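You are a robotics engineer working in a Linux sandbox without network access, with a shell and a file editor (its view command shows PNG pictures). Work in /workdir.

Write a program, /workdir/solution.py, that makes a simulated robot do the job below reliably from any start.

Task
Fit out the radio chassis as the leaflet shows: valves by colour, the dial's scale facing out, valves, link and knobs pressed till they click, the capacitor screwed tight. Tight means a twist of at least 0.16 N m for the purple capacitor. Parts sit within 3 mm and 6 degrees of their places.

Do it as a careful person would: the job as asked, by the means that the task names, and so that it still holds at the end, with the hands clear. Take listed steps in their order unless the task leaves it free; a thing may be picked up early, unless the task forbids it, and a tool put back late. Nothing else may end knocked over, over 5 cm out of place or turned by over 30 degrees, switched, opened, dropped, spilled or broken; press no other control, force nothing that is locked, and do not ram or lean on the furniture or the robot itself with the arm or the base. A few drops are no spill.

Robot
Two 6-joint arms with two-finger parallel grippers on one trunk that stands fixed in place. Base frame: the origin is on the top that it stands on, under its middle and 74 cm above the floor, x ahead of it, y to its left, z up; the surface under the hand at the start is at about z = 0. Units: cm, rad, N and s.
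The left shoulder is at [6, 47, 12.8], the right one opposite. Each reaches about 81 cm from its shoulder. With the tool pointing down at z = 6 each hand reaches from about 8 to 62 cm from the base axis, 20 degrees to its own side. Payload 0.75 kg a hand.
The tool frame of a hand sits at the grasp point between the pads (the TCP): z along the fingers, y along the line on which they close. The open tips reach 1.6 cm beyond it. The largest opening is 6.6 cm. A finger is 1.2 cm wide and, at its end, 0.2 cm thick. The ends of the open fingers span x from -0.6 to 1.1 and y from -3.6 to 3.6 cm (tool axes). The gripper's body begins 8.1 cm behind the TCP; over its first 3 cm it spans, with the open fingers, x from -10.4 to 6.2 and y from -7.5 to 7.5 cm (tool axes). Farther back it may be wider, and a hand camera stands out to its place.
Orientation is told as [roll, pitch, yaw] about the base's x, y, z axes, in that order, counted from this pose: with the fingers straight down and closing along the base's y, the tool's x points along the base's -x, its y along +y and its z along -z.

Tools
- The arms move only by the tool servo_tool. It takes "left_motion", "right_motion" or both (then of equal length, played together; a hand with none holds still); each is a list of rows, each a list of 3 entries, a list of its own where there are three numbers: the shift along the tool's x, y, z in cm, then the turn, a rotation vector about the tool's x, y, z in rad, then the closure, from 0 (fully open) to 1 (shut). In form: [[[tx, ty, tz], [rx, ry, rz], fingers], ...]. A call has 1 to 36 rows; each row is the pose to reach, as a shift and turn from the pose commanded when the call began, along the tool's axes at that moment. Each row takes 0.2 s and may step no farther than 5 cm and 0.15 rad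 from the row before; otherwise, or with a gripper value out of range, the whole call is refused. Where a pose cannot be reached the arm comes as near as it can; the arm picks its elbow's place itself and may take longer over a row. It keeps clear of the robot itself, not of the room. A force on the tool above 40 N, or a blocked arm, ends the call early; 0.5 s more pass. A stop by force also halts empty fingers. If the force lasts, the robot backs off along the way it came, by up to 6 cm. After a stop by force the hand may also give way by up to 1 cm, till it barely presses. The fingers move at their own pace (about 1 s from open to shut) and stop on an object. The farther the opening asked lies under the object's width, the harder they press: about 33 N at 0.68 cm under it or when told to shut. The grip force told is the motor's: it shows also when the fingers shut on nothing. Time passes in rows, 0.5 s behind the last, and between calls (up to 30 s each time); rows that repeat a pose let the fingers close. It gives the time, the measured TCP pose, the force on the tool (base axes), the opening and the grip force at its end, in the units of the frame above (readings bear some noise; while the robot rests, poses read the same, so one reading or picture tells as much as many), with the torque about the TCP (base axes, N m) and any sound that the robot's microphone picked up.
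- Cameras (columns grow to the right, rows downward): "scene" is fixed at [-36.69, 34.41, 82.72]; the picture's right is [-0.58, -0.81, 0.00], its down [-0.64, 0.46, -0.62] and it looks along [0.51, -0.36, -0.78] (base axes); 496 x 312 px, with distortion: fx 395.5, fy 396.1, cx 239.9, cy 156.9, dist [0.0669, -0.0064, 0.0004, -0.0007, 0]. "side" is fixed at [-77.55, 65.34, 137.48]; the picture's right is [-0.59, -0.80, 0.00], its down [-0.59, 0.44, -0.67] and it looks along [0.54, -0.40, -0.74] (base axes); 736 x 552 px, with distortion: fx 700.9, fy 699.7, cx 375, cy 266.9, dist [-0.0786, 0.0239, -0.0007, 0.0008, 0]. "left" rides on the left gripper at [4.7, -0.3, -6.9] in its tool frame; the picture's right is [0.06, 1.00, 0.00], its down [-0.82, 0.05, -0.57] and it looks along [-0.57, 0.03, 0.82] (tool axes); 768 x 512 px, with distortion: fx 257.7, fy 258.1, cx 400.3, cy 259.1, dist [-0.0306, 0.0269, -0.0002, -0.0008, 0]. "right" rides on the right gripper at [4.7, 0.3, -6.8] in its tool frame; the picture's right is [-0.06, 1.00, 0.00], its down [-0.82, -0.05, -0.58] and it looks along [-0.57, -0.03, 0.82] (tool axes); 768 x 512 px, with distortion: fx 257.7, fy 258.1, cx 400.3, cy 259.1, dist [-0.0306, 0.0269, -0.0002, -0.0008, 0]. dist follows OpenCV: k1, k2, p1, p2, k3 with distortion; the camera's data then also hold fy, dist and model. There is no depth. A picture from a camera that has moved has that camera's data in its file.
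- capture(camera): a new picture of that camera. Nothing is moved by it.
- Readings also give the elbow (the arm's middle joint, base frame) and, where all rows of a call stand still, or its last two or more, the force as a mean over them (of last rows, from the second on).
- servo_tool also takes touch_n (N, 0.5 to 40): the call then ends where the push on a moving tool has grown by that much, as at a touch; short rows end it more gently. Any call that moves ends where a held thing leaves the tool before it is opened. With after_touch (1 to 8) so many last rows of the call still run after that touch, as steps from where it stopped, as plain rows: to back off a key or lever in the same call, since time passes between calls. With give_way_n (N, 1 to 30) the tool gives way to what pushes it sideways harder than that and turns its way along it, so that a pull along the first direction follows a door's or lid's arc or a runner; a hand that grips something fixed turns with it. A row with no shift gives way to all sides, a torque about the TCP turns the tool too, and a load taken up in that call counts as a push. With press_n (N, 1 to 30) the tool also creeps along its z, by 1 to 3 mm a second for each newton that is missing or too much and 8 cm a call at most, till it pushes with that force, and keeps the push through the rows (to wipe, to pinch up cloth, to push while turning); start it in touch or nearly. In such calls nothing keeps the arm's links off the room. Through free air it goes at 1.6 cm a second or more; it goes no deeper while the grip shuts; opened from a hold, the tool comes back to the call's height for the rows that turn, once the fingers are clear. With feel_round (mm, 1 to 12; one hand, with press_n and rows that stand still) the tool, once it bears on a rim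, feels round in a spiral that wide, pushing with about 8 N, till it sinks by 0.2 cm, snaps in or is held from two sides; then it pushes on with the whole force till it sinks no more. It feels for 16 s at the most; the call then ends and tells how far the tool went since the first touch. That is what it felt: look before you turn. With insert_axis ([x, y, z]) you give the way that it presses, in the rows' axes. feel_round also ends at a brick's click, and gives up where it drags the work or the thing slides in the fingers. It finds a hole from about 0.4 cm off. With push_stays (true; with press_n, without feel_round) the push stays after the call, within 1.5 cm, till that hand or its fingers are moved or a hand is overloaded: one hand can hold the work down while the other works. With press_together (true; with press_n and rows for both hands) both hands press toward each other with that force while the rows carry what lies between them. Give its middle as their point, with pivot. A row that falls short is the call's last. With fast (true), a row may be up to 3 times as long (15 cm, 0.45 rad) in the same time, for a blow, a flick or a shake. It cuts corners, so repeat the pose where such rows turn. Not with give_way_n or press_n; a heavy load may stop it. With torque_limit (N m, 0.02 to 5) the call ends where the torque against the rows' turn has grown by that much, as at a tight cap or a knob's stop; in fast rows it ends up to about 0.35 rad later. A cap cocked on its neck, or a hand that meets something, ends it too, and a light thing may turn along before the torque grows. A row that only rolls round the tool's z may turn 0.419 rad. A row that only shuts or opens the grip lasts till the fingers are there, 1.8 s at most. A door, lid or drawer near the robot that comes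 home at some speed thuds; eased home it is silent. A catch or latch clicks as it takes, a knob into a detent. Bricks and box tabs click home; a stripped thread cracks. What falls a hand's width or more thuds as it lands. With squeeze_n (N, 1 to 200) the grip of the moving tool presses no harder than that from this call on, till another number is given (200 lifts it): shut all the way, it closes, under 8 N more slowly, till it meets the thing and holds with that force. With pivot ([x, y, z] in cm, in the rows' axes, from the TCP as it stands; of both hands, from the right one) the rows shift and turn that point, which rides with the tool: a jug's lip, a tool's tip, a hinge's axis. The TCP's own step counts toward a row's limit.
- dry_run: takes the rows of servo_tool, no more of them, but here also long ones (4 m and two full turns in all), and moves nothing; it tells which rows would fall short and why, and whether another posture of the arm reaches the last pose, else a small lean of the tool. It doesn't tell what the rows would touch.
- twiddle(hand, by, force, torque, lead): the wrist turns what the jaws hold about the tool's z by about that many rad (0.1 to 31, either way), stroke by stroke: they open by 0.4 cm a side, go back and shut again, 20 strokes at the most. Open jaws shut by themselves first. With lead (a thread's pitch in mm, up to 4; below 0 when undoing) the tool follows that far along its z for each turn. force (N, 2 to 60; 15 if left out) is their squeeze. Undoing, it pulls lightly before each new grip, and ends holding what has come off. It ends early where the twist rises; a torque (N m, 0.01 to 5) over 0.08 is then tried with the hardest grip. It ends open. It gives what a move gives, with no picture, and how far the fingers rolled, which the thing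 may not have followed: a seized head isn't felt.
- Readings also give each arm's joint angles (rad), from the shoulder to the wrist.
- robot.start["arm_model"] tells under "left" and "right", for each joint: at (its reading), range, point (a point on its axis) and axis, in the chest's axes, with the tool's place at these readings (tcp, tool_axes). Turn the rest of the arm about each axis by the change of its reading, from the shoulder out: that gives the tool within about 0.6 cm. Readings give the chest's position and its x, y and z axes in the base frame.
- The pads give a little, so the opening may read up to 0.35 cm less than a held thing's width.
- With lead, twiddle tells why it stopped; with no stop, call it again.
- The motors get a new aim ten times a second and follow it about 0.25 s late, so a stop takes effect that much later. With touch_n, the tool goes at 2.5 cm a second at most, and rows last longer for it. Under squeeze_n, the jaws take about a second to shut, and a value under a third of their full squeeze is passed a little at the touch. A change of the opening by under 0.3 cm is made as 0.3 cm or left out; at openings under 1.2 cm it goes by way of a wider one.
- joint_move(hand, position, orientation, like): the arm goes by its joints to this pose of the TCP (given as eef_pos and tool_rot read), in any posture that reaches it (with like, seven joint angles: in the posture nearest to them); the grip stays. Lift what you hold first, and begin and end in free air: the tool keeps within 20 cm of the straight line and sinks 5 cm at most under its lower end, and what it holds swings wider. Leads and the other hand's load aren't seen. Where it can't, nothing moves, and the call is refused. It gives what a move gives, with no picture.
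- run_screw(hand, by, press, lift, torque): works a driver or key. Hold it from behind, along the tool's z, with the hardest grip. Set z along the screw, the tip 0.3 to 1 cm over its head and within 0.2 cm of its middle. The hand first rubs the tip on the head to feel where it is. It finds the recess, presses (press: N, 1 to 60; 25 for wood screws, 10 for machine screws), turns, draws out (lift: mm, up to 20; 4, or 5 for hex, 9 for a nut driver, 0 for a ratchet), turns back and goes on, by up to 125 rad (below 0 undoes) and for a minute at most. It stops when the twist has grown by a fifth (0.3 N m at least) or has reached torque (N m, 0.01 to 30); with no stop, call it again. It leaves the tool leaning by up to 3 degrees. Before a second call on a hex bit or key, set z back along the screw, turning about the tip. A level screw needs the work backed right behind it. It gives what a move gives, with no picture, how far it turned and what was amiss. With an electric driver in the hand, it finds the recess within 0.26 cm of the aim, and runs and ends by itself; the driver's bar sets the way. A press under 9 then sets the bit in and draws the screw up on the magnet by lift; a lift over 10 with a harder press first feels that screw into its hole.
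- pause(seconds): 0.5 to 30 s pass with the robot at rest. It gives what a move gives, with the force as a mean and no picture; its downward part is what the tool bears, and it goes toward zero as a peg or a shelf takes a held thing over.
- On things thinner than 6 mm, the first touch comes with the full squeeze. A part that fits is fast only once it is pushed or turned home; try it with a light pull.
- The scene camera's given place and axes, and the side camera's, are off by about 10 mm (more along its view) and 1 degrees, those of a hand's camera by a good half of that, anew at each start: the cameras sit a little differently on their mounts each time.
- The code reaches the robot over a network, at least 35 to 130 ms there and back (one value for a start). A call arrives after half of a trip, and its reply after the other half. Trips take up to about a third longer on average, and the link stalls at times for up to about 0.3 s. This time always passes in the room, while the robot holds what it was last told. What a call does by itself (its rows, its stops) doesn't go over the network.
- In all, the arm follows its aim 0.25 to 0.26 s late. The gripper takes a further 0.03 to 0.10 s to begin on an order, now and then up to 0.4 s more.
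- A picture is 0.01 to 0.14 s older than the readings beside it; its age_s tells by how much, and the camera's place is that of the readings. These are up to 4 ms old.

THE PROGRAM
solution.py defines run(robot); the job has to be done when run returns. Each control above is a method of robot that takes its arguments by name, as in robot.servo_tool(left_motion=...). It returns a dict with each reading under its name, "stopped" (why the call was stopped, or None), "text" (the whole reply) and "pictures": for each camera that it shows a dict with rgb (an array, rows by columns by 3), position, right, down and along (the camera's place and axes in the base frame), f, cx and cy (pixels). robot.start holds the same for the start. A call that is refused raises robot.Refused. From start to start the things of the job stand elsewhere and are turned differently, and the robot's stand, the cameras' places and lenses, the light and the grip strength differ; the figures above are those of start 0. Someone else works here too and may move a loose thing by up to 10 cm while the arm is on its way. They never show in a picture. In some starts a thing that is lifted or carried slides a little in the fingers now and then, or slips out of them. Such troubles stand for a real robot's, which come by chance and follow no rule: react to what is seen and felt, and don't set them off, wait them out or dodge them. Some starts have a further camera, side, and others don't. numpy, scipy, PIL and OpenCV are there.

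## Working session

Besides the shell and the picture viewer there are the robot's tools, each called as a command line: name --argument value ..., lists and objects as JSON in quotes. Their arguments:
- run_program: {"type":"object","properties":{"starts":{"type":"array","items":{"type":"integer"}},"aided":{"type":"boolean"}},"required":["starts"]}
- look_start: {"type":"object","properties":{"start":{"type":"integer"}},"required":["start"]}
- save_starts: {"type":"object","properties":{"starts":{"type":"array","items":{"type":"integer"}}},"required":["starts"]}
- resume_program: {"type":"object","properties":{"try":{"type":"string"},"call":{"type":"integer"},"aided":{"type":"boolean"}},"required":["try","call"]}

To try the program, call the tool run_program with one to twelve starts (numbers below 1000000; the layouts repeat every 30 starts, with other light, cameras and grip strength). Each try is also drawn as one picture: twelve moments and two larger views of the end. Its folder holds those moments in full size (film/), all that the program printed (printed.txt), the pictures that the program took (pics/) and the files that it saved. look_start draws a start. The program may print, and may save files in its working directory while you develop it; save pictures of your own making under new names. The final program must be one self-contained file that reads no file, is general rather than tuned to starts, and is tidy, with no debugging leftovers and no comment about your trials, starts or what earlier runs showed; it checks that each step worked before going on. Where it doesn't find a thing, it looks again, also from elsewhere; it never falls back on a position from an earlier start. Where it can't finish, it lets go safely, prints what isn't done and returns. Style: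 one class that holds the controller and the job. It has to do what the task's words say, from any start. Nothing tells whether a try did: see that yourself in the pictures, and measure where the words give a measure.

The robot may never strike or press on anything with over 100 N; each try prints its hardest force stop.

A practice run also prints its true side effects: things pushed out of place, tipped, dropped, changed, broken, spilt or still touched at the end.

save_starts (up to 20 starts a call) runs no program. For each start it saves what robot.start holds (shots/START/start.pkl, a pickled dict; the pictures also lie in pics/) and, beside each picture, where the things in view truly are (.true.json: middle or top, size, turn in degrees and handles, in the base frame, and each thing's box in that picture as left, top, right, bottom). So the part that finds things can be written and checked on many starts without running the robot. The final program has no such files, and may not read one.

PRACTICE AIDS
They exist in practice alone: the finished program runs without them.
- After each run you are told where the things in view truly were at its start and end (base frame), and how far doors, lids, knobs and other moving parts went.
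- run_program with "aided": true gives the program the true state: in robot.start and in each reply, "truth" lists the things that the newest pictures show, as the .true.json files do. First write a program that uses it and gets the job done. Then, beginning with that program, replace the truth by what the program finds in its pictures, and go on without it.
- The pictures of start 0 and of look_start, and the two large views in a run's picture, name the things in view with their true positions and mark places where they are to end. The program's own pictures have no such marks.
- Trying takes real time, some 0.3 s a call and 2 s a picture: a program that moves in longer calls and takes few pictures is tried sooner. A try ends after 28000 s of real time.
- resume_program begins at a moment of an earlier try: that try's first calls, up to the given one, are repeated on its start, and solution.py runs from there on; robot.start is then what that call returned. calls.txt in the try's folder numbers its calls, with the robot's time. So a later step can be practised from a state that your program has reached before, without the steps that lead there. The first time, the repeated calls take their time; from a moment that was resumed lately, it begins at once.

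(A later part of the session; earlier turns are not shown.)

View /tmp/ends.png

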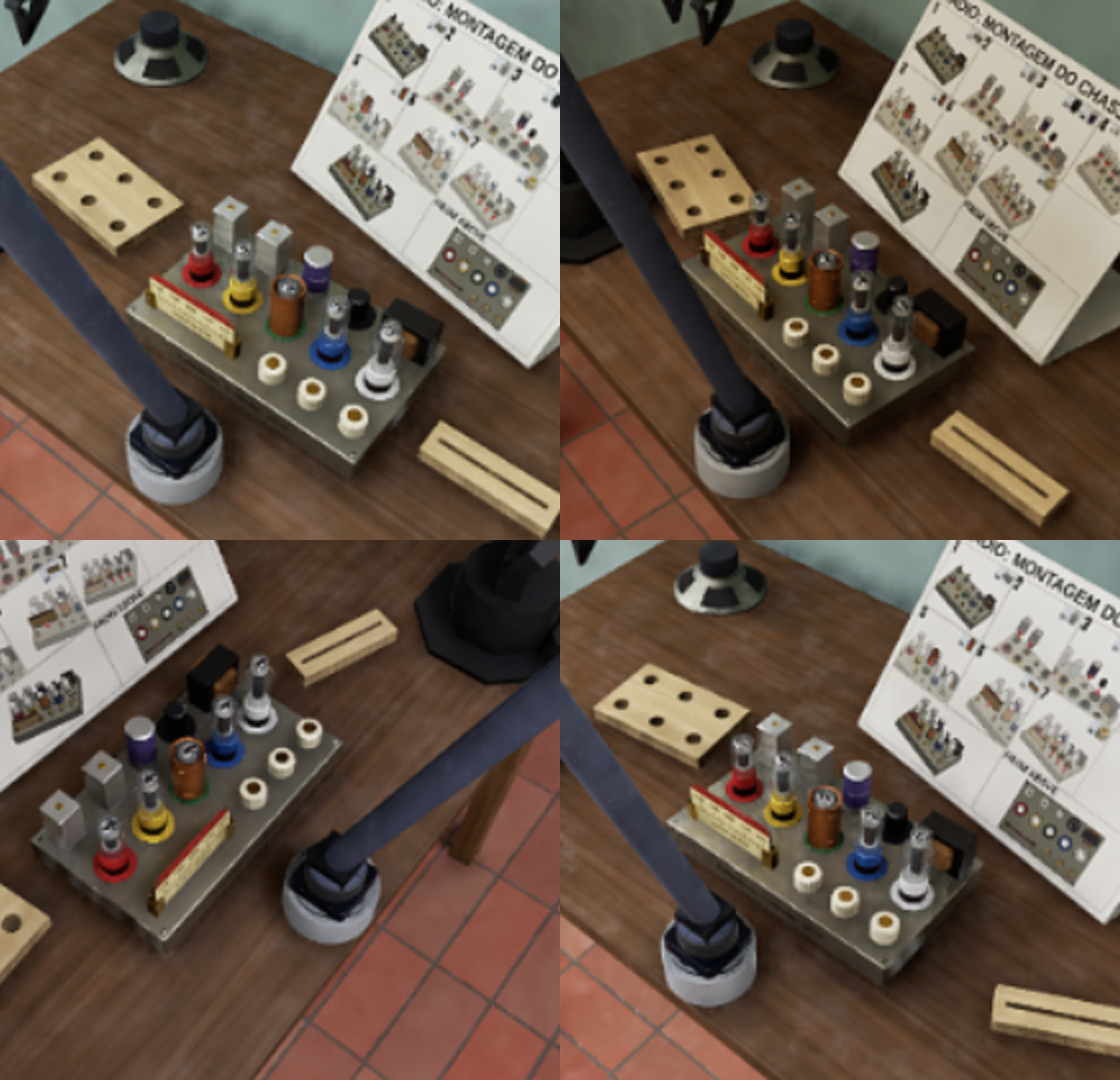

